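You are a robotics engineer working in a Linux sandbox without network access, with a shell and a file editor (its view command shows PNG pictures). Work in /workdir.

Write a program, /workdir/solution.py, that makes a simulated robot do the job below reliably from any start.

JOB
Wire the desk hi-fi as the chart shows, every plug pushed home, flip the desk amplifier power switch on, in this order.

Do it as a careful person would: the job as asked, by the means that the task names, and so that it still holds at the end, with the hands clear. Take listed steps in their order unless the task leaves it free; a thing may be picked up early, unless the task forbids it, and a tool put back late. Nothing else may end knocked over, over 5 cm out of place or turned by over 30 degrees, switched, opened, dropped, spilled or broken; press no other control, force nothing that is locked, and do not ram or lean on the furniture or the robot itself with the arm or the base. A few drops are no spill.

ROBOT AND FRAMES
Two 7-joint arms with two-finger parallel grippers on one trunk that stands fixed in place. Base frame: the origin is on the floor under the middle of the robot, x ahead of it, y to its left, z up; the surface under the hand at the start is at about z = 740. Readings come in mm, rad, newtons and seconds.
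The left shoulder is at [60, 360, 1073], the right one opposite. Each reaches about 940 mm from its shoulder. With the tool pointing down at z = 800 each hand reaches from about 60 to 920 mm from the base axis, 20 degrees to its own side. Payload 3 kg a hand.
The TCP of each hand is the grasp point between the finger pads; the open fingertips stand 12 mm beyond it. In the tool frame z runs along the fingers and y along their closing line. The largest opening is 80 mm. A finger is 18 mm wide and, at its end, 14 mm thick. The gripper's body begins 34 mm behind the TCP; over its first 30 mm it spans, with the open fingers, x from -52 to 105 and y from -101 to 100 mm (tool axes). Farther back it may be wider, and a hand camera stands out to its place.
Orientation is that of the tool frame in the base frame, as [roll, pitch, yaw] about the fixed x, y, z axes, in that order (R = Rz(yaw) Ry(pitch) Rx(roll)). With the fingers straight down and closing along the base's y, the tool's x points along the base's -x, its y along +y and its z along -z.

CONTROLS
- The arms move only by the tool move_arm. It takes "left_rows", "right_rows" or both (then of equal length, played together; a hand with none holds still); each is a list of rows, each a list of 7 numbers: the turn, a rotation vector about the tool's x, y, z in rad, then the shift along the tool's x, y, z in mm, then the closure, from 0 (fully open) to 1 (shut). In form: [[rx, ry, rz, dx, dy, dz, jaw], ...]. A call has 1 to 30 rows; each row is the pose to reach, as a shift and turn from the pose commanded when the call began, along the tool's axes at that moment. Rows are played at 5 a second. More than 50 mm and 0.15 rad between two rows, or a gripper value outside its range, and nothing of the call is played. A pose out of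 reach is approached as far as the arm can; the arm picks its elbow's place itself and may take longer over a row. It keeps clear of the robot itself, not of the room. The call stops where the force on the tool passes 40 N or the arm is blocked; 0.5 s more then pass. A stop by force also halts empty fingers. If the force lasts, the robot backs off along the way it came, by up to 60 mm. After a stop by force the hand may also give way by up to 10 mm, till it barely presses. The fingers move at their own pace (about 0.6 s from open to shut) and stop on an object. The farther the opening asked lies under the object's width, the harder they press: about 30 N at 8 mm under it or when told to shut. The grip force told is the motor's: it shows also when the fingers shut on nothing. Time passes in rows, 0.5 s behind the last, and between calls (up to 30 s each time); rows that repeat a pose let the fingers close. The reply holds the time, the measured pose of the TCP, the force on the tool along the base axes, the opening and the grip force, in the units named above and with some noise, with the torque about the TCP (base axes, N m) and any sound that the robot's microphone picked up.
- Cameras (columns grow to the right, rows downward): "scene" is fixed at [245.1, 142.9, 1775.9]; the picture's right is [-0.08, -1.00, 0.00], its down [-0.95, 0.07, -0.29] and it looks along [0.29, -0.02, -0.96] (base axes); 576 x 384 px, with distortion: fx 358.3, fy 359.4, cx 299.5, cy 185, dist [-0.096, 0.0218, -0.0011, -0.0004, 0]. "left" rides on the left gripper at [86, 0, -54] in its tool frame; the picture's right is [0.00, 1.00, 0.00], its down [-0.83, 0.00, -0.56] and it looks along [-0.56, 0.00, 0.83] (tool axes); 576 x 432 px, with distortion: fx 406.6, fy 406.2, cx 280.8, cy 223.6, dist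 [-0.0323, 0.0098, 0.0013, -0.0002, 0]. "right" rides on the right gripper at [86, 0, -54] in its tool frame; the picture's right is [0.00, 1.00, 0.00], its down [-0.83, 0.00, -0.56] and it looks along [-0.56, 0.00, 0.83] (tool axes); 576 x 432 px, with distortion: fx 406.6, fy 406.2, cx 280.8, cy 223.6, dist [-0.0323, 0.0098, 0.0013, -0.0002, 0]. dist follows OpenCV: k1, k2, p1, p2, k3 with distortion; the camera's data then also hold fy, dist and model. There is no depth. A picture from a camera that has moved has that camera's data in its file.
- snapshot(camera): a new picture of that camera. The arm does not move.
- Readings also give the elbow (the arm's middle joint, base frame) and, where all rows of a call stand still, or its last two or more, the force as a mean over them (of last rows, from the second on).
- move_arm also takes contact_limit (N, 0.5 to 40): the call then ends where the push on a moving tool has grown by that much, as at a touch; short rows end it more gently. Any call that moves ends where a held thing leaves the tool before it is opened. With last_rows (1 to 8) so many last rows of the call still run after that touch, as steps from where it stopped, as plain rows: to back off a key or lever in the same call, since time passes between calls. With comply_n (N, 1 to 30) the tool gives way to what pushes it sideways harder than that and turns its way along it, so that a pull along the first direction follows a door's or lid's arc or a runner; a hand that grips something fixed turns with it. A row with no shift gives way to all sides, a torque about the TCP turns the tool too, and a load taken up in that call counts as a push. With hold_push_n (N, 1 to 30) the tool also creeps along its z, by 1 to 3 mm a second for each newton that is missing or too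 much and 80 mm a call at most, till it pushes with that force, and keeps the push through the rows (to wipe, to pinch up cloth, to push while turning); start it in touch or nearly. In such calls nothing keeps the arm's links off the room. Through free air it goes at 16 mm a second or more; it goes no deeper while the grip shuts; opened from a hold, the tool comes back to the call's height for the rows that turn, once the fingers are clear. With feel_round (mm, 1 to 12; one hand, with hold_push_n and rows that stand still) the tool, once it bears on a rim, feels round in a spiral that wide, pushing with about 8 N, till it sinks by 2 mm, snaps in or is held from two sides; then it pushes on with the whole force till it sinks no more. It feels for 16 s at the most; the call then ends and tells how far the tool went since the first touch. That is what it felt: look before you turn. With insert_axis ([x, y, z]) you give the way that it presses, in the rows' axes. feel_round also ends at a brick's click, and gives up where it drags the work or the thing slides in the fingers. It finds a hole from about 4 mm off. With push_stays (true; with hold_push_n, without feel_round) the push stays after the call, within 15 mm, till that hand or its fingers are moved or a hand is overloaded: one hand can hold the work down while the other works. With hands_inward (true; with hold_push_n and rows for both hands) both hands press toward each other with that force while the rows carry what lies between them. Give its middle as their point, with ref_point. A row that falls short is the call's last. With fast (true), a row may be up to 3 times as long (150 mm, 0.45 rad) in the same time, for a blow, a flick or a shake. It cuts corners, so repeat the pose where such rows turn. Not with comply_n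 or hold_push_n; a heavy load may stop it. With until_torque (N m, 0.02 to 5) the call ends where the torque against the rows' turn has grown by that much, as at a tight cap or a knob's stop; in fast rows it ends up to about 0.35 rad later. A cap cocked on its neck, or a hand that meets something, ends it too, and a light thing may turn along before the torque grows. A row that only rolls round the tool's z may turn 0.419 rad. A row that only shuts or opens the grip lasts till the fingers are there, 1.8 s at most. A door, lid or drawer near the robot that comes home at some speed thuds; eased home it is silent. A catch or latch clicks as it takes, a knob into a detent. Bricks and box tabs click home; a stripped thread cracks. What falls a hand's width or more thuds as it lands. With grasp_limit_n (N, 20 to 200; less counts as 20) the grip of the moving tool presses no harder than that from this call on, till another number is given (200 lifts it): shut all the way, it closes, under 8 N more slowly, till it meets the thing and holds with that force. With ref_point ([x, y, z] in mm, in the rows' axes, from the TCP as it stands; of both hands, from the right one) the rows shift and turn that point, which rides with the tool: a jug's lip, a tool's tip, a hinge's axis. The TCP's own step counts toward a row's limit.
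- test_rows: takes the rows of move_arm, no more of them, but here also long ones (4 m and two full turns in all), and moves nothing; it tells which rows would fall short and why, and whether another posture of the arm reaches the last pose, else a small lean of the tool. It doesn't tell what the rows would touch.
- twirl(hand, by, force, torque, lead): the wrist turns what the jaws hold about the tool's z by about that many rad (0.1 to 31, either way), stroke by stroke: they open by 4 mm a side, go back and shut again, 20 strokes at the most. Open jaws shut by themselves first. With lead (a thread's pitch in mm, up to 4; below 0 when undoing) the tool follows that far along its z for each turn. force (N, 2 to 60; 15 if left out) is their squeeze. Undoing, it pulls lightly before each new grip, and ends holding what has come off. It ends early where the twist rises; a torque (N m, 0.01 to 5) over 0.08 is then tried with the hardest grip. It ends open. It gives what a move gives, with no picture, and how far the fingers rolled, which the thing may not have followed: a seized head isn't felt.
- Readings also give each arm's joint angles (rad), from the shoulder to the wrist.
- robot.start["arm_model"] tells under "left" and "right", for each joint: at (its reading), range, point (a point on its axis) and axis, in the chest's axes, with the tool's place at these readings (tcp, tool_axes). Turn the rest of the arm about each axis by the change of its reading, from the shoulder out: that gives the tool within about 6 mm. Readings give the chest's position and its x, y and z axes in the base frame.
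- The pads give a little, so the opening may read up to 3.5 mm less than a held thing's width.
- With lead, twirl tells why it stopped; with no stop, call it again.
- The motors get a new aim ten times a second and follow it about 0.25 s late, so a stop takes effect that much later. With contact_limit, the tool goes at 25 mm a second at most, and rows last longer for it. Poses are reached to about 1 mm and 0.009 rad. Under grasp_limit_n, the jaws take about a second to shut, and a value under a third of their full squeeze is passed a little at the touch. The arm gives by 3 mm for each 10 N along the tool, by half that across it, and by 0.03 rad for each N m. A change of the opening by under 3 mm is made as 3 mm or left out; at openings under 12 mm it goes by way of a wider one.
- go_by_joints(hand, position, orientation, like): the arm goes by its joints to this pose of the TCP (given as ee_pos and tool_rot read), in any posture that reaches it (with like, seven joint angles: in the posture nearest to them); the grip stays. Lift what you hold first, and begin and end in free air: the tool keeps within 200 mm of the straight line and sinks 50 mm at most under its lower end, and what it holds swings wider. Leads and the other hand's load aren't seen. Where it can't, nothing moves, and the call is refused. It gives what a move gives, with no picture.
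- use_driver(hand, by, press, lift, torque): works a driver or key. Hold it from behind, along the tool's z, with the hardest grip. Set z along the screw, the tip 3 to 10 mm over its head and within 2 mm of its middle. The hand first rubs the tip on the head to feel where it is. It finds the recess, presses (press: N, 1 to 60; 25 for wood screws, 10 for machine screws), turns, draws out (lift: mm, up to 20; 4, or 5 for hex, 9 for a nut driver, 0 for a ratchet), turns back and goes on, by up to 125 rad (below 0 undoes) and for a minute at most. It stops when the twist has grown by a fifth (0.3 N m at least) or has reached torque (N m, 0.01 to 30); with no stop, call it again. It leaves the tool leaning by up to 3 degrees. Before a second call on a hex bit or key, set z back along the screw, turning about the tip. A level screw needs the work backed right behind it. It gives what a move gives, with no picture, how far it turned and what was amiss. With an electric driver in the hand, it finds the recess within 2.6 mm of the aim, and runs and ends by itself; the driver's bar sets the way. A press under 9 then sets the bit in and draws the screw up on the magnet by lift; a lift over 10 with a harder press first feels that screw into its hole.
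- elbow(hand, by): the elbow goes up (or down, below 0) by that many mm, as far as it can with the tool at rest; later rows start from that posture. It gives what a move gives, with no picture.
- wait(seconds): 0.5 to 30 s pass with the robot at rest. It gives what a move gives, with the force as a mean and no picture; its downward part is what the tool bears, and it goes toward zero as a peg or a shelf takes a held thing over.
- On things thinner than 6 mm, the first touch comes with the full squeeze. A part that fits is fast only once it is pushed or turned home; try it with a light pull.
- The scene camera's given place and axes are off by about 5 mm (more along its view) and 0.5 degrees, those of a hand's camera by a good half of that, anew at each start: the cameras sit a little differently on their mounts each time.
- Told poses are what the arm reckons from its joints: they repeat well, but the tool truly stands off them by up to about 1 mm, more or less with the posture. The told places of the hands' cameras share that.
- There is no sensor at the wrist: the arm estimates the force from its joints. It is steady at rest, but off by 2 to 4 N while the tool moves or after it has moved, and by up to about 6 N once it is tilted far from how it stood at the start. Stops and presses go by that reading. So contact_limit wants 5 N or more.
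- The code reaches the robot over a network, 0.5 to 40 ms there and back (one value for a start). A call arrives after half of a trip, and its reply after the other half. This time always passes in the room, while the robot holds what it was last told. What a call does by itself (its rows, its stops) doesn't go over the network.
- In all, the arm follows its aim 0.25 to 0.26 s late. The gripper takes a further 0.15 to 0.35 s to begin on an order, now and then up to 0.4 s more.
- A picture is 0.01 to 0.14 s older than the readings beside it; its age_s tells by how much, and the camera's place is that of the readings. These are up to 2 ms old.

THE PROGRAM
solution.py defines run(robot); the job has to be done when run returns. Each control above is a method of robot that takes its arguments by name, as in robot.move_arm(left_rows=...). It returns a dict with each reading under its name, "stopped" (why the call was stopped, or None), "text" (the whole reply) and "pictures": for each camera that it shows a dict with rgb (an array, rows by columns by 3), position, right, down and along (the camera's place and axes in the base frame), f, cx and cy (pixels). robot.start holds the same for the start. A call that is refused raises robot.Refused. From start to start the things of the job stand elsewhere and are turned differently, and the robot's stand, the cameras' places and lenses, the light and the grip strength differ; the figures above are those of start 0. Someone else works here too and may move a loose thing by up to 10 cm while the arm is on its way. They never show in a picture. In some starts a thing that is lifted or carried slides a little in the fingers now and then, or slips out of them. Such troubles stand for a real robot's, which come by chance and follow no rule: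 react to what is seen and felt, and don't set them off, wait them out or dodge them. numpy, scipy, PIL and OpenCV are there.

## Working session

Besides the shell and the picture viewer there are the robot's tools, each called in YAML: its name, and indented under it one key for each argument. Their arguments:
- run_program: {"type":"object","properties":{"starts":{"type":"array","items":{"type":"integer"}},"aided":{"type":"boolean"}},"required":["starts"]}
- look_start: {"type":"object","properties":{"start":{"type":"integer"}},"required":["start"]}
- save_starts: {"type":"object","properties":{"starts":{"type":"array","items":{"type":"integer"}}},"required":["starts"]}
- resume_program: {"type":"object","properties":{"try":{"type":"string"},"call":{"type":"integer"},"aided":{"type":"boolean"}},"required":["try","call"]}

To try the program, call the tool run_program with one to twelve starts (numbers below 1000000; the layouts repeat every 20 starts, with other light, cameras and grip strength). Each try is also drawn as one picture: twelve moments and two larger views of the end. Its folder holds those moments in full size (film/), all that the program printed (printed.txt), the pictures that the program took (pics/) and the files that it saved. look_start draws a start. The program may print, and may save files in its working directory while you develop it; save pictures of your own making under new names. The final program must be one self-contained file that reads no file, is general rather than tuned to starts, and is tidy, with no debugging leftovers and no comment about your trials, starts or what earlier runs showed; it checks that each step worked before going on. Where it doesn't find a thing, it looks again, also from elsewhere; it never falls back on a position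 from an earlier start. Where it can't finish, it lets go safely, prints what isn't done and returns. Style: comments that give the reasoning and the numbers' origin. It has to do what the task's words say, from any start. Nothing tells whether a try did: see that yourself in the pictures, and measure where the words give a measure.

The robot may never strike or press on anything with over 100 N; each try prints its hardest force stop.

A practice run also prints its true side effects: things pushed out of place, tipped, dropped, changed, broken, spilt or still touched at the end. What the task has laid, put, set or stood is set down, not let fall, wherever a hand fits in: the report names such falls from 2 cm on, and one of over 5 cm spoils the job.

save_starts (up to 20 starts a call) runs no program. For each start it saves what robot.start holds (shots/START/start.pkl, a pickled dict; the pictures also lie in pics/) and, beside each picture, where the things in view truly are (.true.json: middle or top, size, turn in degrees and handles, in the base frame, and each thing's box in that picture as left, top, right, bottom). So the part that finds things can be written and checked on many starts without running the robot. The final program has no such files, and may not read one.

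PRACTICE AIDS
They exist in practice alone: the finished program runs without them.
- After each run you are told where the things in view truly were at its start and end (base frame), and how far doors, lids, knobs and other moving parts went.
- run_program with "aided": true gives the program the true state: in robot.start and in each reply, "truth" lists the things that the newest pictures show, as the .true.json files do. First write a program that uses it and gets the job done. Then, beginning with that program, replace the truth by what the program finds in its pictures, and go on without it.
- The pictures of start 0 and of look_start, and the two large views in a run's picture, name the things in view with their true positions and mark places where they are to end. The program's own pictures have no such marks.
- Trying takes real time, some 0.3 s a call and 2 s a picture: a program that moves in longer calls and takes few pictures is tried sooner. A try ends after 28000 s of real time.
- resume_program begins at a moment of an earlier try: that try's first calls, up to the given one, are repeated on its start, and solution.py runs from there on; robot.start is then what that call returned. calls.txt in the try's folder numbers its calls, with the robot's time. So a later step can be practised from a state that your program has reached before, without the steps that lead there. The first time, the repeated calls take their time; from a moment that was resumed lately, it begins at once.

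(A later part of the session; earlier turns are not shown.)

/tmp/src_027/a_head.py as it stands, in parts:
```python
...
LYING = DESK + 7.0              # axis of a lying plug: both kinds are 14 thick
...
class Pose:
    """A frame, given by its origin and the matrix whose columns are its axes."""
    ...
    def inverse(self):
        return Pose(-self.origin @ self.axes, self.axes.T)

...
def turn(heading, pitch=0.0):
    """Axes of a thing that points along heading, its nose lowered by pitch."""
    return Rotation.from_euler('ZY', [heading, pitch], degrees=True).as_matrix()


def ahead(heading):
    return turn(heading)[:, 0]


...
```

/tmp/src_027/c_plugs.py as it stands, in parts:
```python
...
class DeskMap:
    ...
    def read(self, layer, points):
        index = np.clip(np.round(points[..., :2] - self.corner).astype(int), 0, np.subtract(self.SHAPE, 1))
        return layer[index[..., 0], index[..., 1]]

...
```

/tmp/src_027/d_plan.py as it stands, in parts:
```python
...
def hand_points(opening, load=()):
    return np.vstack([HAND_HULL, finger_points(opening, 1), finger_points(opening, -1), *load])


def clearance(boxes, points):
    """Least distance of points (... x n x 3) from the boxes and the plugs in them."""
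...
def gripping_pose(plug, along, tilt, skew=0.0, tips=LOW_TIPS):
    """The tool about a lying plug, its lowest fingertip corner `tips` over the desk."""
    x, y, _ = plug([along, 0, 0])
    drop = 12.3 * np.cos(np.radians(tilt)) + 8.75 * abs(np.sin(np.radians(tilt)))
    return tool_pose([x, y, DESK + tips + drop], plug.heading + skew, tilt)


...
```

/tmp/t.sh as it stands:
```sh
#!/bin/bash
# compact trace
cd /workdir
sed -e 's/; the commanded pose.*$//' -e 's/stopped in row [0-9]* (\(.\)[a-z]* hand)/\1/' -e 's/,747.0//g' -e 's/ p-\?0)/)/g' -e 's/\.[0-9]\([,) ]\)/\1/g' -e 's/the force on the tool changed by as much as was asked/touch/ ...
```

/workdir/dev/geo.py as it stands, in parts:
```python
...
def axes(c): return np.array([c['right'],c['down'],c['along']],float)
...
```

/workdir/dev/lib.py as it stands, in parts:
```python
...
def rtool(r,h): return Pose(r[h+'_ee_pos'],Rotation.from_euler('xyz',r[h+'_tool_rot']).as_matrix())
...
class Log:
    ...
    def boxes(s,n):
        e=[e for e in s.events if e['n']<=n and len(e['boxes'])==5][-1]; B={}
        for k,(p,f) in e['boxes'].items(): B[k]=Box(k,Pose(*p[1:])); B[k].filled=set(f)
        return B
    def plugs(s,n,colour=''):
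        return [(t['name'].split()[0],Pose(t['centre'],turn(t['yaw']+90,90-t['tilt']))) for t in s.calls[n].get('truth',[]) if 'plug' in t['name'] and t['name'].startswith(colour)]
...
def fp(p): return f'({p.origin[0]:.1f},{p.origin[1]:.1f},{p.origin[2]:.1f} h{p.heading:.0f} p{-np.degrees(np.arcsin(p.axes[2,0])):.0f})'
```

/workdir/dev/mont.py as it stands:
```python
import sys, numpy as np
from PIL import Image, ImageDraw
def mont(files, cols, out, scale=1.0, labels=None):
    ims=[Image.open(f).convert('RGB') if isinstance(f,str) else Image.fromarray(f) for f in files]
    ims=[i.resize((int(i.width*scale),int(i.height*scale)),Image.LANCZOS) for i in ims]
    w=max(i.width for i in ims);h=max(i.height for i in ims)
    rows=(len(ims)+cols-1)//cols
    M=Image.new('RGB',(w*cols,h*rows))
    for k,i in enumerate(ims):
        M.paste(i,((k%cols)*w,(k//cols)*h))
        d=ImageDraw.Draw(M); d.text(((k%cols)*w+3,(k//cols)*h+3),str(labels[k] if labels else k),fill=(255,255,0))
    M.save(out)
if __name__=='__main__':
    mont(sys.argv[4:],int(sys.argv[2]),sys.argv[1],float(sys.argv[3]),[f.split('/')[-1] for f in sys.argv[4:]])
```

```bash
cd /workdir; cat dev/lib.py; cat /tmp/s.py; cat /tmp/top.py; sed -n 1,30p runs/027_start20/trace.txt | cut -c1-200
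```

```text
import sys, glob, pickle, json, re
sys.path.insert(0,'/workdir/dev')
exec(compile(''.join(open(f).read() for f in sorted(glob.glob('/workdir/src/[a-z]_*.py'))),'SRC','exec'))
from mont import mont
_A=np.arcsin(.5627)
NOM=Pose([86,0,-54],np.array([[0,1,0],[-np.cos(_A),0,-np.sin(_A)],[-np.sin(_A),0,np.cos(_A)]]).T)
def rtool(r,h): return Pose(r[h+'_ee_pos'],Rotation.from_euler('xyz',r[h+'_tool_rot']).as_matrix())
TN={'amplifier':'desk amplifier','converter':'desk converter','player':'desk disc player','left speaker':'left desk speaker','right speaker':'right desk speaker'}
def true_boxes(things):
    T={t['name']:t for t in things}; out={}
    for n,k in TN.items():
        if k in T:
            h=T[k]['yaw']+90; o=np.array(T[k]['centre'])-75*ahead(h); o[2]=SOCKET_HEIGHT; out[n]=Pose(o,turn(h))
    sw=T.get('desk amplifier power switch')
    if sw and 'amplifier' not in out:
        h=np.degrees(np.arctan2(-sw['axis'][0],sw['axis'][1])); out['amplifier']=Pose(np.array(sw['pivot'])-turn(h)@SWITCH_PIVOT,turn(h))
    return out
def gam(im,g=.7): return (255*(np.nan_to_num(im).clip(0,255)/255.)**g).astype(np.uint8)
class Log:
    def __init__(s,run):
        s.dir=sorted(glob.glob(f'/workdir/runs/{run}'))[-1]; L=pickle.load(open(s.dir+'/log.pkl','rb'))
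        s.calls=[e for e in L if 'call' in e]; s.events=[e for e in L if 'event' in e]
        s.mounts={h:[Pose(*m[1:]) for m in ms] for h,ms in s.events[-1]['mounts'].items()} if s.events else None
    def reading(s,n,key='left_ee_pos'):
        while key not in s.calls[n]: n-=1
        return s.calls[n]
    def snaps(s,what=None): return [e['n'] for e in s.calls if e['call']=='snapshot' and (what is None or what in e['stack'])]
    def picture(s,n):
        (h,p),=s.calls[n]['pictures'].items(); return h,{**p,'rgb':cv2.imdecode(p['rgb'],1)}
    def view(s,n):
        h,p=s.picture(n); told,m=s.mounts[h]
        if not hasattr(s,'hues'):
            s.hues={}
            for k in s.snaps('calibrate'):
                g,q=s.picture(k); s.hues[g]=View(q,rtool(s.reading(k),g),m,80).hue
        return View(p,rtool(s.reading(n),h),m,s.reading(n)[h+'_opening'],None if 'survey' in s.calls[n]['stack'] and n<20 else s.hues.get(h))
    def boxes(s,n):
        e=[e for e in s.events if e['n']<=n and len(e['boxes'])==5][-1]; B={}
        for k,(p,f) in e['boxes'].items(): B[k]=Box(k,Pose(*p[1:])); B[k].filled=set(f)
        return B
    def plugs(s,n,colour=''):
        return [(t['name'].split()[0],Pose(t['centre'],turn(t['yaw']+90,90-t['tilt']))) for t in s.calls[n].get('truth',[]) if 'plug' in t['name'] and t['name'].startswith(colour)]
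    def image(s,n,g=.7): return gam(s.picture(n)[1]['rgb'],g)
def unp(x): return Pose(*x[1:]) if isinstance(x,tuple) and x[0]=='pose' else x
def draw(im,v,colour,pose,col=(0,255,255),k=1):
    P=plug_outline(v,KINDS[colour],pose)[0]
    for q in v.project(pose(P)): cv2.circle(im,tuple(((q+.5)*k-.5).round().astype(int).tolist()),0 if k==1 else 1,col,-1)
def fp(p): return f'({p.origin[0]:.1f},{p.origin[1]:.1f},{p.origin[2]:.1f} h{p.heading:.0f} p{-np.degrees(np.arcsin(p.axes[2,0])):.0f})'
import sys
exec(open('/workdir/dev/lib.py').read())
L=Log(sys.argv[1]); a,b=int(sys.argv[2]),int(sys.argv[3])
N=[n for n in L.snaps() if a<=n<=b]
if len(sys.argv)>4: N=[n for n in N if any(w in L.calls[n]['stack'] for w in sys.argv[4].split(','))]
mont([L.image(n)[::-1,::-1].copy() for n in N],3,'view/a.png',0.8 if len(N)<=9 else .66,[f"{n} {L.calls[n]['stack'][-1]}" for n in N])
exec(open('/workdir/dev/lib.py').read())
def top(L,N,B,mid,k=1.0,W=420,H=330):
    xs=mid[0]+25-np.arange(int(H*k))/k; ys=mid[1]+W/2-np.arange(int(W*k))/k
    P=grid(xs,ys,[DESK+4]).reshape(len(xs),len(ys),3); out=np.zeros((*P.shape[:2],3)); best=np.full(P.shape[:2],1e9)
    for n in N:
        v=L.view(n); im=sample(v.rgb,v.project(P)); d=np.linalg.norm(P-v.camera.origin,axis=2)+1e6*np.isnan(im[...,0])
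        m=(d<best)&(d<1e5); out[m]=im[m]; best[m]=d[m]
    out=gam(out)
    for b in B.values():
        for c in b.type.sockets:
            s=b.socket(c).origin; col={'red':(255,0,0),'white':(255,255,255),'orange':(255,140,0),'blue':(0,0,255),'green':(0,160,0)}[c]
            cv2.circle(out,(int((mid[1]+W/2-s[1])*k),int((mid[0]+25-s[0])*k)),5,col,-1)
    return out
def middle(B): return (B['converter'].socket('red').origin+B['amplifier'].socket('white').origin)/2
if __name__=='__main__':
    ims=[];lab=[]
    for s in range(20):
        r=sorted(glob.glob(f'runs/01[0-5]_start{s}'))
        r=[x for x in r if glob.glob(x+'/log.pkl') and not x.startswith('runs/013')][-1]
        L=Log(r[5:]); t=[e['n'] for e in L.events if e['event']=='choose_grasp'][0]
        N=[n for n in L.snaps('look_down') if n<=t]; B=L.boxes(t)
        ims.append(top(L,N,B,middle(B),0.9)); lab.append(r[5:])
    mont(ims,4,'view/a.png',1,lab)
#22-23 choose_grasp . green P(543.3,-119.9,747.0 h-10 p-0) amplifier -> G(c63 P(534.4,-118.3,758.3 h-10 p5) o48 loose)
#26-27 choose_grasp . blue P(435.5,-98.1,747.0 h-7 p-0) amplifier -> G(c63 P(426.5,-97.0,758.3 h-7 p5) o48 loose cov)
#31-32 choose_grasp . blue P(470.7,464.2,747.0 h1 p-0) left speaker -> G(c35 P(450.7,463.8,755.4 h1 p21) o48 F)
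#34-45 take blue P(470.7,464.2,747.0 h1 p-0) G(c35 P(450.7,463.8,755.4 h1 p21) o48 F) -> [P(-15.0,-0.0,15.5 h-0 p-21) True]
#46-48 measure_hold blue left speaker P(-15.0,-0.0,15.5 h-0 p-21) 0 -> P(-15.9,-0.0,13.3 h-0 p-13)
#46-48 insert blue left speaker P(-15.0,-0.0,15.5 h-0 p-21) False !! the blue plug sits too askew in the fingers
#34-48 connect . blue P(470.7,464.2,747.0 h1 p-0) left speaker G(c35 P(450.7,463.8,755.4 h1 p21) o48 F) !! the blue plug sits too askew in the fingers
#8-48 wire_next  !! the blue plug sits too askew in the fingers
#48-56 set_down P(451.1,463.8,756.1 h1 p21) -> None
#48-59 get_clear  -> None
#66-67 choose_grasp . blue P(435.6,-98.0,747.0 h-7 p-0) amplifier -> G(c63 P(426.7,-96.9,758.3 h-7 p5) o48 loose cov)
#67-68 choose_grasp . green P(542.5,-120.0,747.0 h-10 p-0) amplifier -> G(c63 P(533.7,-118.4,758.3 h-10 p5) o48 loose)
#72-73 choose_grasp . blue P(471.8,463.4,747.0 h4 p-0) left speaker -> G(c35 P(451.9,462.2,755.4 h4 p21) o48 F)
#75-86 take blue P(471.8,463.4,747.0 h4 p-0) G(c35 P(451.9,462.2,755.4 h4 p21) o48 F) -> [P(-15.5,0.0,14.7 h0 p-21) True]
#87-89 measure_hold blue left speaker P(-15.5,0.0,14.7 h0 p-21) 0 -> P(-16.1,0.0,13.1 h0 p-15)
#87-89 insert blue left speaker P(-15.5,0.0,14.7 h0 p-21) False !! the blue plug sits too askew in the fingers
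#75-89 connect . blue P(471.8,463.4,747.0 h4 p-0) left speaker G(c35 P(451.9,462.2,755.4 h4 p21) o48 F) !! the blue plug sits too askew in the fingers
#59-89 wire_next  !! the blue plug sits too askew in the fingers
#89-97 set_down P(452.8,463.0,755.2 h4 p21) -> None
#89-100 get_clear  -> None
#107-108 choose_grasp . blue P(435.7,-98.1,747.0 h-7 p-0) amplifier -> G(c63 P(426.8,-97.0,758.3 h-7 p5) o48 loose cov)
#108-109 choose_grasp . green P(542.8,-120.1,747.0 h-10 p-0) amplifier -> G(c63 P(533.9,-118.5,758.3 h-10 p5) o48 loose)
#116-117 choose_grasp . white P(588.3,156.7,747.0 h36 p-0) amplifier -> G(c5 P(583.6,154.0,755.5 h26 p22) o34 F)
#119-130 take white P(588.3,156.7,747.0 h36 p-0) G(c5 P(583.6,154.0,755.5 h26 p22) o34 F) -> [P(-2.3,0.0,10.5 h0 p-22) True]
#131-133 measure_hold white amplifier P(-2.3,0.0,10.5 h0 p-22) 0 -> P(-2.3,0.0,10.5 h0 p-22)
   #136 ['feel_in'] stopped in row 11 (left hand): the force on the tool changed by as much as was asked; the commanded pose now lies on the row's line, as far along as t []
   #143 ['push'] None ['heard: snap']
   push [1, 5, 9, 10, 13, 16, 14, 17, 4] True
#133-144 feel_in [14.0 24.5 -14.5 11.5] P(627.2,64.6,785.2 h0 p22) 0 36.0 -> True
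#146-148 locate_plug white amplifier -> P(633.7,64.7,776.0 h0 p2)
```

```bash
cd /workdir; python3 /tmp/s.py 027_start20 20 50
```

```text
(no output)
```

View /workdir/view/a.png

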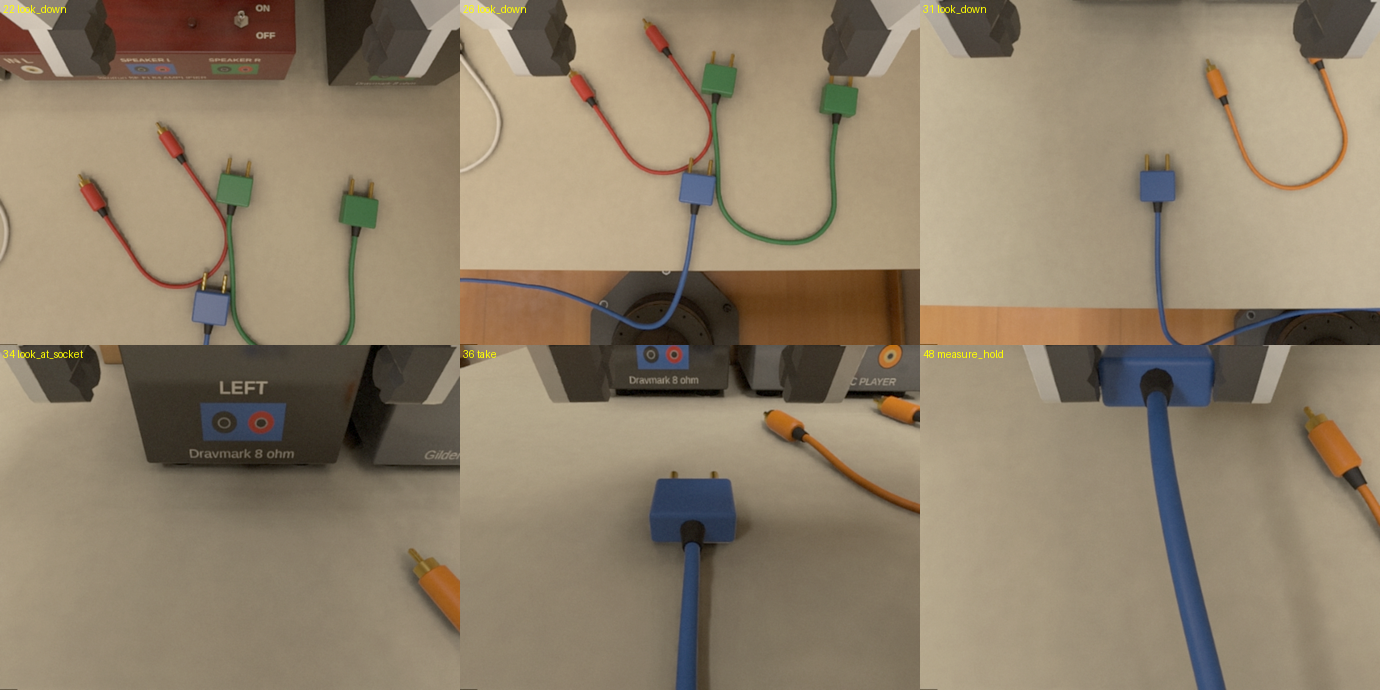

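```bash
cd /workdir; cat > /tmp/c.py <<'EOF'
import sys
exec(open('/workdir/dev/lib.py').read())
L=Log(sys.argv[1]); a,b=int(sys.argv[2]),int(sys.argv[3]); h=sys.argv[4]
for e in L.calls[a:b+1]:
    if h+'_ee_pos' in e:
        t=rtool(e,h); tilt=np.degrees(np.arcsin(t.axes[:2,2]@ahead(t.heading)[:2]))
        print(e['n'],e['call'][:4],e['stack'][-1:],np.round(t.origin,1),'h%.0f t%.0f'%(t.heading,tilt),'F',np.round(e[h+'_ft_force']),'o',e[h+'_opening'],'g',e[h+'_grasp_force'],(e.get('stopped') or '')[17:70], *( [fp(p) for c,p in L.plugs(e['n'],sys.argv[5])] if len(sys.argv)>5 and e['call']=='snapshot' else []))
EOF
python3 /tmp/c.py 027_start20 34 49 left blue; python3 /tmp/c.py 027_start20 458 471 left blue;  python3 /tmp/c.py 027_start20 552 583 left blue
```

```text
35 move ['take'] [450.2 462.9 807.9] h1 t21 F [ 2. -1.  0.] o 47.9 g 0.1 
37 move ['take'] [450.4 463.  808.1] h1 t21 F [ 2. -2. -0.] o 47.9 g 0.1 
38 move ['take'] [450.7 464.5 772.3] h2 t21 F [-0.  0.  0.] o 47.9 g 0.0 
39 move ['take'] [451.1 463.8 756.1] h1 t21 F [ 0. -0.  1.] o 47.9 g 0.1 
40 move ['take'] [451.2 463.8 756.1] h1 t21 F [ 0. -0.  1.] o 43.9 g 0.1 
41 move ['take'] [451.2 463.8 756.1] h1 t21 F [ 0. -0.  1.] o 39.9 g 0.1 
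42 move ['take'] [451.1 463.8 756.1] h1 t21 F [ 0. -0.  1.] o 36.0 g 0.1 
43 move ['take'] [451.1 463.8 756.1] h1 t21 F [ 0. -0.  1.] o 32.0 g 0.0 
44 move ['take'] [451.1 463.8 756.1] h1 t21 F [ 0. -0.  1.] o 31.4 g 17.4 
45 move ['take'] [451.1 463.8 756.1] h1 t21 F [ 0. -0.  1.] o 31.4 g 23.1 
46 move ['lift'] [450.6 463.5 807.5] h1 t21 F [ 1. -1. -1.] o 31.4 g 22.5 
47 move ['measure_hold'] [548.4 495.2 819.8] h-1 t-12 F [ 0. -1. -1.] o 31.4 g 22.6 
49 move ['set_down'] [451.1 464.4 786.6] h1 t21 F [ 1. -0.  0.] o 31.4 g 22.2 
459 move ['take'] [451.6 461.6 807.5] h7 t21 F [ 2. -1.  1.] o 47.9 g 0.1 
461 move ['take'] [451.8 461.6 807.6] h7 t21 F [ 2. -1.  1.] o 47.9 g 0.1 
462 move ['take'] [452.9 461.8 772.7] h7 t21 F [ 1. -1.  1.] o 47.9 g 0.1 
463 move ['take'] [452.  461.3 756.1] h7 t21 F [-0. -2. -1.] o 47.9 g 0.1 
464 move ['take'] [451.5 462.1 756.1] h7 t21 F [ 0. -0. -0.] o 43.9 g 0.1 
465 move ['take'] [451.5 462.1 756.1] h7 t21 F [ 0. -0.  0.] o 39.9 g 0.1 
466 move ['take'] [451.5 462.1 756.1] h7 t21 F [ 0. -0. -0.] o 36.0 g 0.0 
467 move ['take'] [451.5 462.1 756.1] h7 t21 F [ 0. -0.  0.] o 32.0 g 0.4 
468 move ['take'] [451.5 462.1 756.1] h7 t21 F [ 0. -0. -0.] o 31.4 g 16.6 
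469 move ['take'] [451.5 462.1 756.1] h7 t21 F [ 0. -0.  0.] o 31.4 g 23.0 
470 move ['lift'] [451.9 462.2 784.6] h7 t21 F [ 1. -1. -0.] o 21.4 g 0.0 (left hand): the held thing left the tool; the comman
471 move ['get_clear'] [447.8 462.4 929.9] h7 t21 F [ 1. -1.  0.] o 0.0 g 17.9 
552 move ['take'] [499.8 493.8 755.9] h8 t27 F [ 1. -2.  1.] o 31.4 g 16.9 
553 move ['take'] [499.8 493.8 755.9] h8 t27 F [ 1. -2.  1.] o 31.4 g 22.6 
554 move ['lift'] [499.7 493.2 807.6] h8 t27 F [ 0. -1. -0.] o 31.4 g 22.8 
555 move ['measure_hold'] [547.7 494.6 820.6] h-5 t-12 F [-1.  0. -1.] o 31.4 g 23.0 
557 move ['feel_in'] [581.1 501.7 785.4] h-5 t26 F [ 0. -1. -0.] o 31.4 g 22.8 
558 move ['feel_in'] [595.5 499.  784. ] h-5 t26 F [ 1. -0.  1.] o 31.4 g 22.2 
559 move ['feel_in'] [610.  498.1 784.5] h-5 t26 F [-0. -1. -1.] o 31.4 g 23.1  (left hand): the force on the tool changed by as muc
560 move ['push'] [610.1 498.1 784.7] h-5 t26 F [-5.  1. -4.] o 31.4 g 23.0 
561 move ['push'] [610.2 498.1 785. ] h-5 t26 F [-10.   0.  -4.] o 31.4 g 23.2 
562 move ['push'] [610.7 497.8 785.3] h-5 t26 F [-13.  -0.  -3.] o 31.4 g 22.5 
563 move ['push'] [612.6 497.5 786.2] h-4 t26 F [-15.  -1.  -2.] o 31.4 g 22.7 
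564 move ['push'] [612.8 497.4 786.3] h-4 t26 F [-22.  -1.  -0.] o 31.4 g 22.8 
565 move ['push'] [617.3 497.2 786.1] h-4 t26 F [-12.  -1.  -2.] o 31.4 g 22.9 
566 move ['push'] [617.3 497.2 786.1] h-4 t26 F [-17.  -1.   1.] o 31.4 g 23.2 
567 move ['push'] [618.7 497.  785.9] h-4 t26 F [-19.  -1.   2.] o 31.4 g 22.7 
568 move ['push'] [621.4 496.6 785.6] h-4 t26 F [-18.  -1.   1.] o 31.4 g 22.5 
569 move ['push'] [622.7 496.3 785.6] h-4 t27 F [-1. -2.  1.] o 31.4 g 23.3 (left hand): the force on the tool passed its limit a
570 move ['set_down'] [620.7 496.4 785.4] h-4 t27 F [-6. -2.  2.] o 31.4 g 22.6 (left hand): the force on the tool changed by as much
571 move ['get_clear'] [620.7 496.4 785.3] h-4 t27 F [-0. -1.  1.] o 35.6 g 0.0 
572 move ['get_clear'] [620.7 496.4 785.3] h-4 t27 F [-0. -2.  1.] o 39.6 g 0.0 
573 move ['get_clear'] [620.7 496.4 785.3] h-4 t27 F [-0. -1.  0.] o 43.6 g 0.0 
574 move ['get_clear'] [620.7 496.4 785.3] h-4 t27 F [-0. -1.  1.] o 43.6 g 0.0 
575 move ['get_clear'] [618.6 496.7 929.9] h-4 t27 F [ 1. -1.  0.] o 43.6 g 0.0 
576 move ['get_clear'] [ 401.6  389.9 1080.6] h-0 t-0 F [ 0. -2. -0.] o 79.5 g 0.1 
577 go_b ['get_clear'] [ 400.   389.9 1080.2] h-0 t-0 F [ 1. -1. -1.] o 79.5 g 0.2 
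579 move ['look_down'] [532.7 415.  969.7] h0 t-28 F [-0. -0. -1.] o 79.5 g 0.1 
582 move ['look_down'] [422.7 415.  969.9] h0 t-28 F [-0. -2. -1.] o 79.5 g 0.0 
```

```bash
cd /workdir; cat > /tmp/x.py <<'EOF'
exec(open('/workdir/dev/lib.py').read())
L=Log('027_start20'); B=L.boxes(30)
seat=B['left speaker'].seat('blue'); plug=Pose([470,464,LYING],turn(0))
for tilt in (27,24,21,18):
    print(tilt,[ (along,round(float(clearance(B,(seat@plug.inverse()@gripping_pose(plug,along,tilt))(hand_points(32)))),1)) for along in (-9,-12,-15,-18,-20)])
L=Log('027_start37')
for e in L.events:
    if 200<e['n']<380 and e['event'] in('look_down','choose_grasp','drag','wire_next'):
        print(e['n'],e['event'],e['side'][0],np.round(e['args'][0]) if e['event']=='look_down' else '',{c:[tuple(np.round(p[1][:2]).astype(int).tolist()) for p in l] for c,l in e['loose'].items() if l})
EOF
python3 /tmp/x.py; python3 /tmp/s.py 027_start37 205 245
```

```text
27 [(-9, -5.7), (-12, -2.7), (-15, 0.3), (-18, 3.3), (-20, 5.3)]
24 [(-9, -9.0), (-12, -6.0), (-15, -3.0), (-18, 0.0), (-20, 2.0)]
21 [(-9, -12.2), (-12, -9.2), (-15, -6.2), (-18, -3.2), (-20, -1.2)]
18 [(-9, -15.4), (-12, -12.4), (-15, -9.4), (-18, -6.4), (-20, -4.4)]
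213 wire_next r  {'orange': [(600, 184)], 'white': [(579, 169)], 'red': [(568, -53)], 'green': [(602, -243)], 'blue': [(602, -148)]}
217 look_down r [545.  40. 776.] {'orange': [(600, 185)], 'white': [(579, 170), (604, 85)], 'red': [(567, -52)], 'green': [(602, -243)], 'blue': [(601, -148)]}
221 look_down l [604.  85. 747.] {'orange': [(600, 184)], 'white': [(579, 168)], 'red': [(568, -53)], 'green': [(602, -243)], 'blue': [(601, -148)]}
224 look_down l [579. 168. 747.] {'orange': [(600, 185)], 'white': [(579, 169), (605, 85)], 'red': [(568, -53)], 'green': [(602, -243)], 'blue': [(601, -148)]}
224 choose_grasp l  {'orange': [(600, 185)], 'white': [(579, 169), (605, 85)], 'red': [(568, -53)], 'green': [(602, -243)], 'blue': [(601, -148)]}
228 look_down l [605.  85. 747.] {'orange': [(600, 184)], 'white': [(579, 168)], 'red': [(568, -53)], 'green': [(602, -243)], 'blue': [(601, -148)]}
232 look_down r [568. -53. 747.] {'orange': [(600, 184)], 'white': [(604, 85), (579, 168)], 'red': [(568, -52)], 'green': [(612, -231)], 'blue': [(602, -147)]}
236 look_down l [604.  85. 747.] {'orange': [(600, 184)], 'white': [(579, 168)], 'red': [(568, -53)], 'green': [(612, -231)], 'blue': [(602, -147)]}
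240 look_down r [568. -53. 747.] {'orange': [(600, 184)], 'white': [(604, 86)], 'red': [(567, -52)], 'green': [(612, -231)], 'blue': [(602, -147)]}
244 look_down l [600. 184. 747.] {'orange': [(600, 185)], 'white': [(579, 169), (605, 85)], 'red': [(567, -52)], 'green': [(612, -231)], 'blue': [(602, -147)]}
248 look_down l [605.  85. 747.] {'orange': [(600, 184)], 'white': [(580, 168)], 'red': [(568, -53)], 'green': [(612, -231)], 'blue': [(602, -147)]}
252 look_down r [568. -53. 747.] {'orange': [(600, 184)], 'white': [(605, 86)], 'red': [(568, -52)], 'green': [(612, -231)], 'blue': [(602, -147)]}
256 look_down l [600. 184. 747.] {'orange': [(600, 185)], 'white': [(579, 169), (605, 84)], 'red': [(568, -52)], 'green': [(612, -231)], 'blue': [(602, -147)]}
260 look_down l [605.  84. 747.] {'orange': [(600, 184)], 'white': [(580, 168)], 'red': [(568, -53)], 'green': [(612, -231)], 'blue': [(602, -147)]}
264 look_down r [568. -53. 747.] {'orange': [(600, 184)], 'white': [(579, 170), (604, 85)], 'red': [(567, -52)], 'green': [(611, -231)], 'blue': [(601, -147)]}
268 look_down l [604.  85. 747.] {'orange': [(600, 184)], 'white': [(579, 169)], 'red': [(568, -52)], 'green': [(611, -231)], 'blue': [(601, -147)]}
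272 look_down r [568. -52. 747.] {'orange': [(600, 184)], 'white': [(579, 170), (604, 85)], 'red': [(567, -52)], 'green': [(612, -231)], 'blue': [(602, -148)]}
276 look_down l [604.  85. 747.] {'orange': [(600, 184)], 'white': [(579, 169)], 'red': [(568, -52)], 'green': [(612, -231)], 'blue': [(602, -148)]}
280 look_down r [568. -52. 747.] {'orange': [(600, 184)], 'white': [(578, 169), (604, 86)], 'red': [(567, -52)], 'green': [(612, -231)], 'blue': [(601, -147)]}
284 look_down l [604.  86. 747.] {'orange': [(600, 184)], 'white': [(579, 169)], 'red': [(568, -52)], 'green': [(612, -231)], 'blue': [(601, -147)]}
288 look_down r [568. -52. 747.] {'orange': [(600, 184)], 'white': [(579, 169), (605, 85)], 'red': [(567, -52)], 'green': [(612, -231)], 'blue': [(601, -148)]}
292 look_down l [605.  85. 747.] {'orange': [(600, 184)], 'white': [(579, 169)], 'red': [(568, -52)], 'green': [(612, -231)], 'blue': [(601, -148)]}
296 look_down r [568. -52. 747.] {'orange': [(600, 184)], 'white': [(579, 170), (605, 85)], 'red': [(568, -52)], 'green': [(612, -231)], 'blue': [(602, -147)]}
300 look_down l [605.  85. 747.] {'orange': [(600, 184)], 'white': [(580, 168)], 'red': [(568, -53)], 'green': [(612, -231)], 'blue': [(602, -147)]}
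304 look_down r [568. -53. 747.] {'orange': [(600, 184)], 'white': [(579, 170), (605, 85)], 'red': [(568, -52)], 'green': [(612, -231)], 'blue': [(602, -148)]}
308 look_down l [605.  85. 747.] {'orange': [(601, 184)], 'white': [(580, 168)], 'red': [(569, -53)], 'green': [(612, -231)], 'blue': [(602, -148)]}
312 look_down r [569. -53. 747.] {'orange': [(601, 184)], 'white': [(579, 170), (604, 86)], 'red': [(567, -52)], 'green': [(612, -231)], 'blue': [(602, -147)]}
316 look_down l [604.  86. 747.] {'orange': [(600, 184)], 'white': [(579, 169)], 'red': [(568, -52)], 'green': [(612, -231)], 'blue': [(602, -147)]}
321 look_down r [568. -52. 747.] {'orange': [(600, 184)], 'white': [(579, 170), (605, 85)], 'red': [(567, -52)], 'green': [(612, -231)], 'blue': [(601, -147)]}
325 look_down l [605.  85. 747.] {'orange': [(600, 184)], 'white': [(579, 168)], 'red': [(568, -53)], 'green': [(612, -231)], 'blue': [(601, -147)]}
329 look_down r [568. -53. 747.] {'orange': [(600, 184)], 'white': [(581, 171), (606, 86)], 'red': [(569, -51)], 'green': [(613, -230)], 'blue': [(603, -147)]}
333 look_down l [606.  86. 747.] {'orange': [(600, 184)], 'white': [(579, 168)], 'red': [(568, -53)], 'green': [(613, -230)], 'blue': [(603, -147)]}
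337 look_down l [545.  40. 776.] {'orange': [(600, 184)], 'white': [(579, 169), (605, 84)], 'red': [(568, -53)], 'green': [(613, -230)], 'blue': [(602, -149)]}
340 look_down l [579. 169. 747.] {'orange': [(600, 185)], 'white': [(579, 169), (605, 84)], 'red': [(568, -53)], 'green': [(613, -230)], 'blue': [(602, -149)]}
340 choose_grasp l  {'orange': [(600, 185)], 'white': [(579, 169), (605, 84)], 'red': [(568, -53)], 'green': [(613, -230)], 'blue': [(602, -149)]}
344 look_down l [605.  84. 747.] {'orange': [(600, 184)], 'white': [(579, 168)], 'red': [(568, -53)], 'green': [(613, -230)], 'blue': [(602, -149)]}
348 look_down r [568. -53. 747.] {'orange': [(600, 184)], 'white': [(579, 170), (605, 85)], 'red': [(568, -52)], 'green': [(612, -231)], 'blue': [(602, -147)]}
352 look_down l [605.  85. 747.] {'orange': [(600, 184)], 'white': [(580, 168)], 'red': [(568, -53)], 'green': [(612, -231)], 'blue': [(602, -147)]}
356 look_down r [568. -53. 747.] {'orange': [(600, 184)], 'white': [(579, 170), (604, 86)], 'red': [(567, -52)], 'green': [(612, -231)], 'blue': [(601, -147)]}
360 look_down l [604.  86. 747.] {'orange': [(600, 184)], 'white': [(580, 168)], 'red': [(569, -53)], 'green': [(612, -231)], 'blue': [(601, -147)]}
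364 look_down r [569. -53. 747.] {'orange': [(600, 184)], 'white': [(580, 170), (605, 86)], 'red': [(568, -52)], 'green': [(612, -231)], 'blue': [(602, -147)]}
368 look_down l [605.  86. 747.] {'orange': [(600, 184)], 'white': [(579, 168)], 'red': [(568, -53)], 'green': [(612, -231)], 'blue': [(602, -147)]}
372 look_down r [568. -53. 747.] {'orange': [(600, 184)], 'white': [(579, 170), (605, 85)], 'red': [(567, -52)], 'green': [(612, -231)], 'blue': [(602, -148)]}
376 look_down l [605.  85. 747.] {'orange': [(600, 184)], 'white': [(579, 169), (604, 84)], 'red': [(567, -53)], 'green': [(612, -231)], 'blue': [(602, -148)]}
377 choose_grasp r  {'orange': [(600, 184)], 'white': [(579, 169), (604, 84)], 'red': [(567, -53)], 'green': [(612, -231)], 'blue': [(602, -148)]}
```

View /workdir/view/a.png

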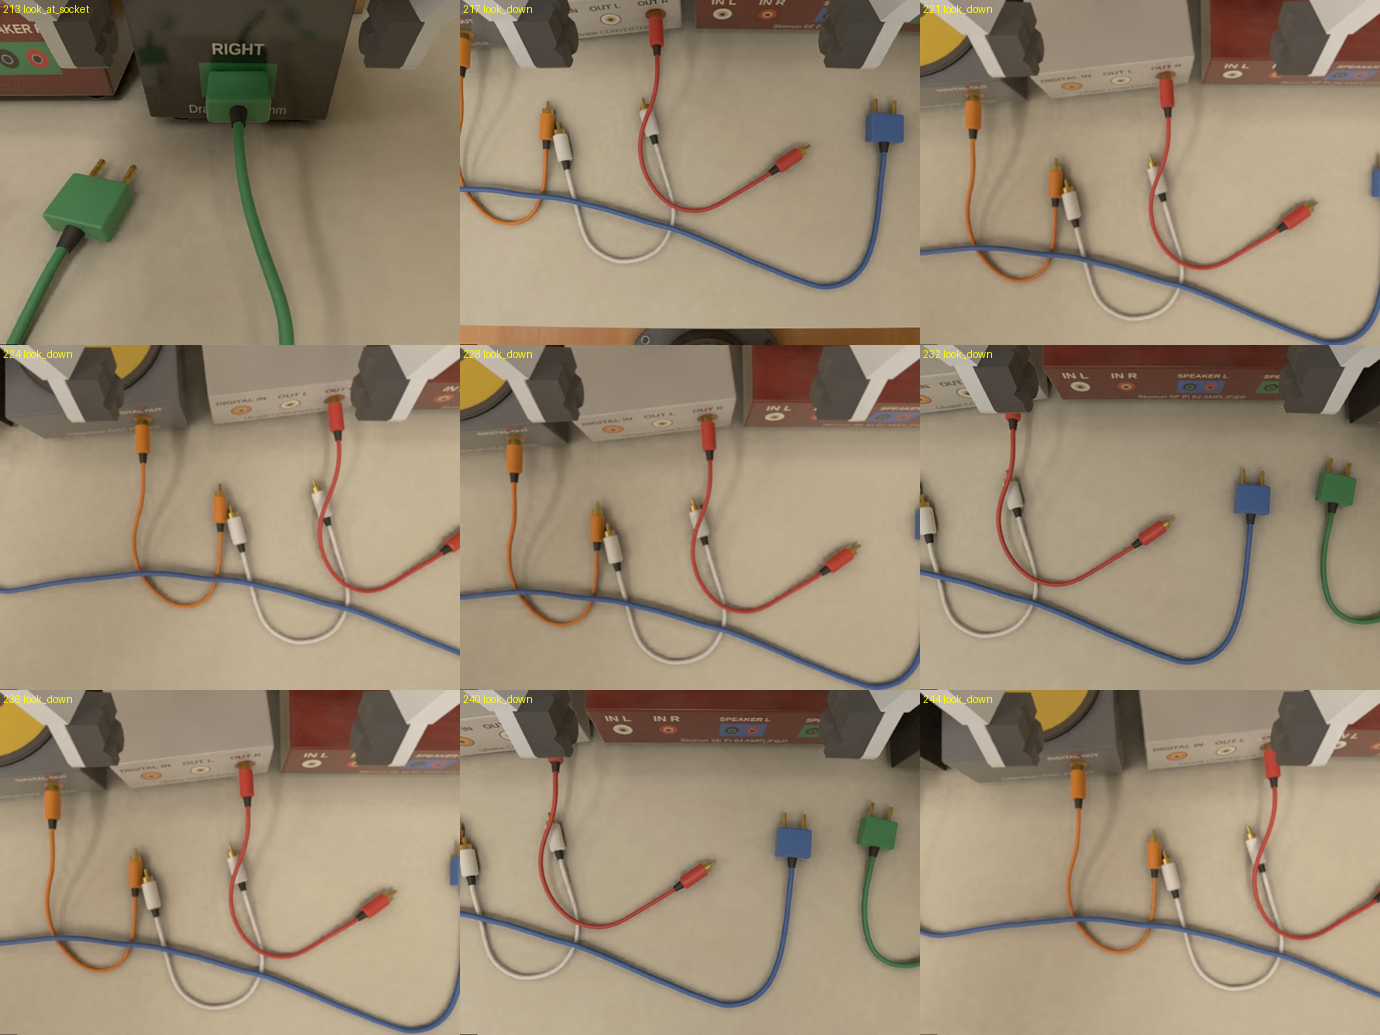

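```bash
cd /workdir; python3 /tmp/c.py 027_start37 441 449 right blue; /tmp/t.sh 027_start22;  /tmp/t.sh 027_start30; /tmp/t.sh 027_start39
```

```text
441 move ['take'] [ 592.6 -147.2  755.9] h-5 t27 F [-0. -1.  4.] o 36.0 g 0.1 
442 move ['take'] [ 592.6 -147.2  755.9] h-5 t27 F [-0. -1.  4.] o 32.0 g 0.0 
443 move ['take'] [ 592.6 -147.2  755.9] h-5 t27 F [-0. -1.  4.] o 31.5 g 19.4 
444 move ['take'] [ 592.6 -147.2  755.9] h-5 t27 F [-0. -1.  4.] o 31.3 g 34.1 
445 move ['lift'] [ 593.  -146.5  786.2] h-5 t27 F [-0. -2.  0.] o 31.3 g 34.6 (right hand): the force on the tool changed by as muc
446 move ['set_down'] [ 592.3 -147.4  785.9] h-5 t27 F [ 1. -1. -0.] o 31.3 g 34.3 
447 move ['set_down'] [ 592.5 -148.   774.5] h-5 t27 F [-0. -1.  2.] o 31.3 g 34.1 
448 move ['set_down'] [ 593.3 -147.   756.7] h-5 t27 F [-1. -2.  2.] o 31.3 g 33.6 
449 move ['set_down'] [ 593.1 -146.6  756.6] h-5 t27 F [-1. -2.  0.] o 35.4 g 0.0 

#22 CG blue P(568,-79 h-11) amplifier -> G(c63 (h-11 p5) o48 loose cov) | 
#23 CG red P(677,-21 h-7) amplifier -> G(c0 (h-7 p22) o30 F) | #43 ['feel_in'] r: it sank and bears again or is held from two sides | push [0 4 12 12 12 0] True | 
#56 CG blue P(568,-79 h-11) amplifier -> G(c63 (h-11 p5) o48 loose cov) | 
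#57 CG green P(665,-110 h-11) amplifier -> G(c0 (h-11 p27) o48 F) | push [-1 6 7 10 10 9 3] True | 
#91 CG blue P(568,-79 h-11) amplifier -> G(c13 (h-11 p27) o48 F) | push [-1 4 6 9 12 11 4] True | 
#129 CG white P(613,130 h-0) amplifier -> G(c1 (h-0 p22) o30 F) | push [0 6 7 9 11 10 2] True | 
#162 CG red P(680,82 h-5) converter -> None | 
#166 CG green P(640,-229 h-12) right speaker -> G(c8 (h-12 p27) o48 F) | push [-3 3 4 5 9 12 16 16 16 2] True | 
#204 CG red P(680,83 h-5) converter -> None | 
#207 CG orange P(660,391 h-24) player -> G(c0 (h-24 p22) o30 F) | push [1 6 9 11 10 10 1] True | 
#240 CG red P(680,82 h-5) converter -> None | 
#243 CG white P(611,203 h56) converter -> G(c0 (h56 p22) o30 F) | push [0 4 8 9 10 1] True | 
#275 CG orange P(691,251 h12) converter -> G(c7 (h2 p22) o34 F cov) | push [-3 2 7 9 10 3] True | 
#308 CG red P(680,83 h-5) converter -> None | 
#311 CG blue P(673,475 h-11) left speaker -> G(c8 (h-11 p27) o48 F) | push [1 5 7 6 9 12 16 17 18 19 3] True | 
#349 CG red P(680,82 h-5) converter -> None | 
#349 CG red P(680,82 h-5) converter -> None | #356 ['drag'] l: touch | #349 drag . red P(680,82 h-5) converter !! the lead has caught on something | 
#367 CG red P(611,110 h53) converter -> None | 
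#367 CG red P(611,110 h53) converter -> None | #374 set_down P(602,96,754 h28 p5) -> None | #367 drag . red P(611,110 h53) converter -> True | 
#386 CG red P(647,120 h30) converter -> G(c3 (h30 p22) o30 F) | push [-2 3 7 11 11 10 9 10 10 1] True | #439 lamp_is_lit  -> False | #449 ['push'] None ['heard: click'] | push [0 -1 -2 0 5 3 0 0] True | #451 lamp_is_lit  -> True | #439 flip_switch  -> None | 

#22 CG blue P(475,-153 h-11) amplifier -> G(c1 (h-11 p27) o48 F) | push [-2 2 6 9 10 11 3] True | 
#59 CG white P(455,34 h-16) amplifier -> G(c0 (h-16 p22) o30 F) | push [10 14 19 15 3] True | 
#99 CG green P(552,-333 h-4) right speaker -> G(c8 (h-4 p27) o48 F) | #107 ['take'] r: touch | push [-1 4 4 5 7 11 14 17 15 2] True | 
#142 CG red P(584,-58 h26) amplifier -> None | 
#145 CG green P(565,-216 h17) amplifier -> G(c0 (h17 p27) o48 F) | push [0 3 4 5 7 10 11 12 14 2] True | 
#187 CG red P(584,-59 h26) amplifier -> None | 
#191 CG red P(547,22 h26) converter -> G(c0 (h26 p22) o30 F) | push [2 7 9 11 12 16 19 18 19 3] True | 
#228 CG red P(591,-61 h-8) amplifier -> None | 
#232 CG white P(493,111 h72) converter -> G(c0 (h72 p22) o30 F) | #252 ['feel_in'] l: it sank and bears again or is held from two sides | push [0 7 9 0] True | 
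#264 CG red P(593,-62 h-9) amplifier -> None | 
#268 CG orange P(536,228 h25) converter -> G(c0 (h25 p22) o30 F) | push [1 4 8 12 15 17 17 17 4] True | 
#303 CG orange P(496,287 h73) player -> G(c0 (h73 p22) o30 F) | push [1 6 10 12 13 17 15 3] True | 
#338 CG red P(592,-61 h-9) amplifier -> None | 
#342 CG blue P(583,402 h-10) left speaker -> G(c8 (h-10 p27) o48 F) | push [1 6 6 6 8 12 16 19 20 24 31 1] False | push [1 6 12 20 26 30 2] False | #359 feel_in -> False | #380 ['insert'] l: touch | push [0 6 12 15 20 21 2] True | #384 press_home blue left speaker P(635,392,775 h4) 0 -> True | 
#403 CG red P(592,-61 h-9) amplifier -> None | 
#403 CG red P(592,-61 h-9) amplifier -> None | #412 set_down P(482,-70,754 h-25 p5) -> None | #405 drag . red P(592,-61 h-9) amplifier -> True | 
#424 CG red P(511,-100 h-60) amplifier -> G(c3 (h-60 p22) o30 F) | #442 ['feel_in'] r: it sank and bears again or is held from two sides | push [0 6 11 14 14 14 3] True | #478 lamp_is_lit  -> False | #488 ['push'] None ['heard: click'] | push [0 0 -2 0 3 3 -1 -1] True | #490 lamp_is_lit  -> True | #478 flip_switch  -> None | 

#22 CG blue P(533,-195 h-11) amplifier -> G(c63 (h-11 p5) o48 loose) | 
#23 CG blue P(533,-195 h-11) amplifier -> G(c63 (h-11 p5) o48 loose) | #37 set_down P(609,-143,758 h0 p5) -> None | 
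#57 CG white P(595,29 h-3) amplifier -> G(c10 (h-3 p22) o24 F) | push [1 6 8 11 11 10 3] True | 
#89 CG white P(606,110 h63) converter -> G(c0 (h63 p22) o30 F) | push [0 6 9 13 14 14 1] True | 
#122 CG orange P(598,173 h14) converter -> G(c0 (h14 p22) o30 F) | push [1 3 7 10 10 11 1] True | 
#155 CG orange P(582,268 h73) player -> G(c0 (h73 p22) o30 F) | #175 ['feel_in'] l: it sank and bears again or is held from two sides | push [1 0] True | 
#185 CG green P(570,-360 h-34) right speaker -> G(c7 (h-34 p27) o48 F) | push [0 6 9 12 12 14 2] True | 
#219 CG green P(652,-252 h13) amplifier -> G(c0 (h13 p27) o48 F) | push [-4 2 3 5 9 13 14 11 3] True | 
#255 CG red P(659,-41 h-12) amplifier -> None | 
#259 CG blue P(606,362 h2) left speaker -> G(c8 (h2 p27) o48 F) | push [-1 3 4 4 7 10 9 11 2] True | 
#296 CG red P(659,-41 h-12) amplifier -> None | 
#300 CG red P(676,45 h-12) converter -> G(c22 (h-12 p22) o20 F) | push [-2 4 8 9 9 9 4] True | 
#329 CG red P(665,-53 h-20) amplifier -> None | 
#332 CG blue P(617,-143 h-0) amplifier -> G(c0 (h-0 p27) o48 F) | push [0 1 4 7 7 6 10 13 17 17 17 3] True | 
#371 CG red P(665,-53 h-20) amplifier -> None | 
#371 CG red P(665,-53 h-20) amplifier -> None | #378 set_down P(549,-44,754 h-44 p5) -> None | #371 drag . red P(665,-53 h-20) amplifier -> True | #385 ['look_down'] r: touch | 
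#402 CG red P(619,-82 h-52) amplifier -> G(c2 (h-52 p22) o30 F) | push [-1 3 7 6 9 3] True | #453 lamp_is_lit  -> False | #464 ['push'] None ['heard: click'] | push [0 0 1 1 4 8 5 2 2] True | #466 lamp_is_lit  -> True | #453 flip_switch  -> None | 
```

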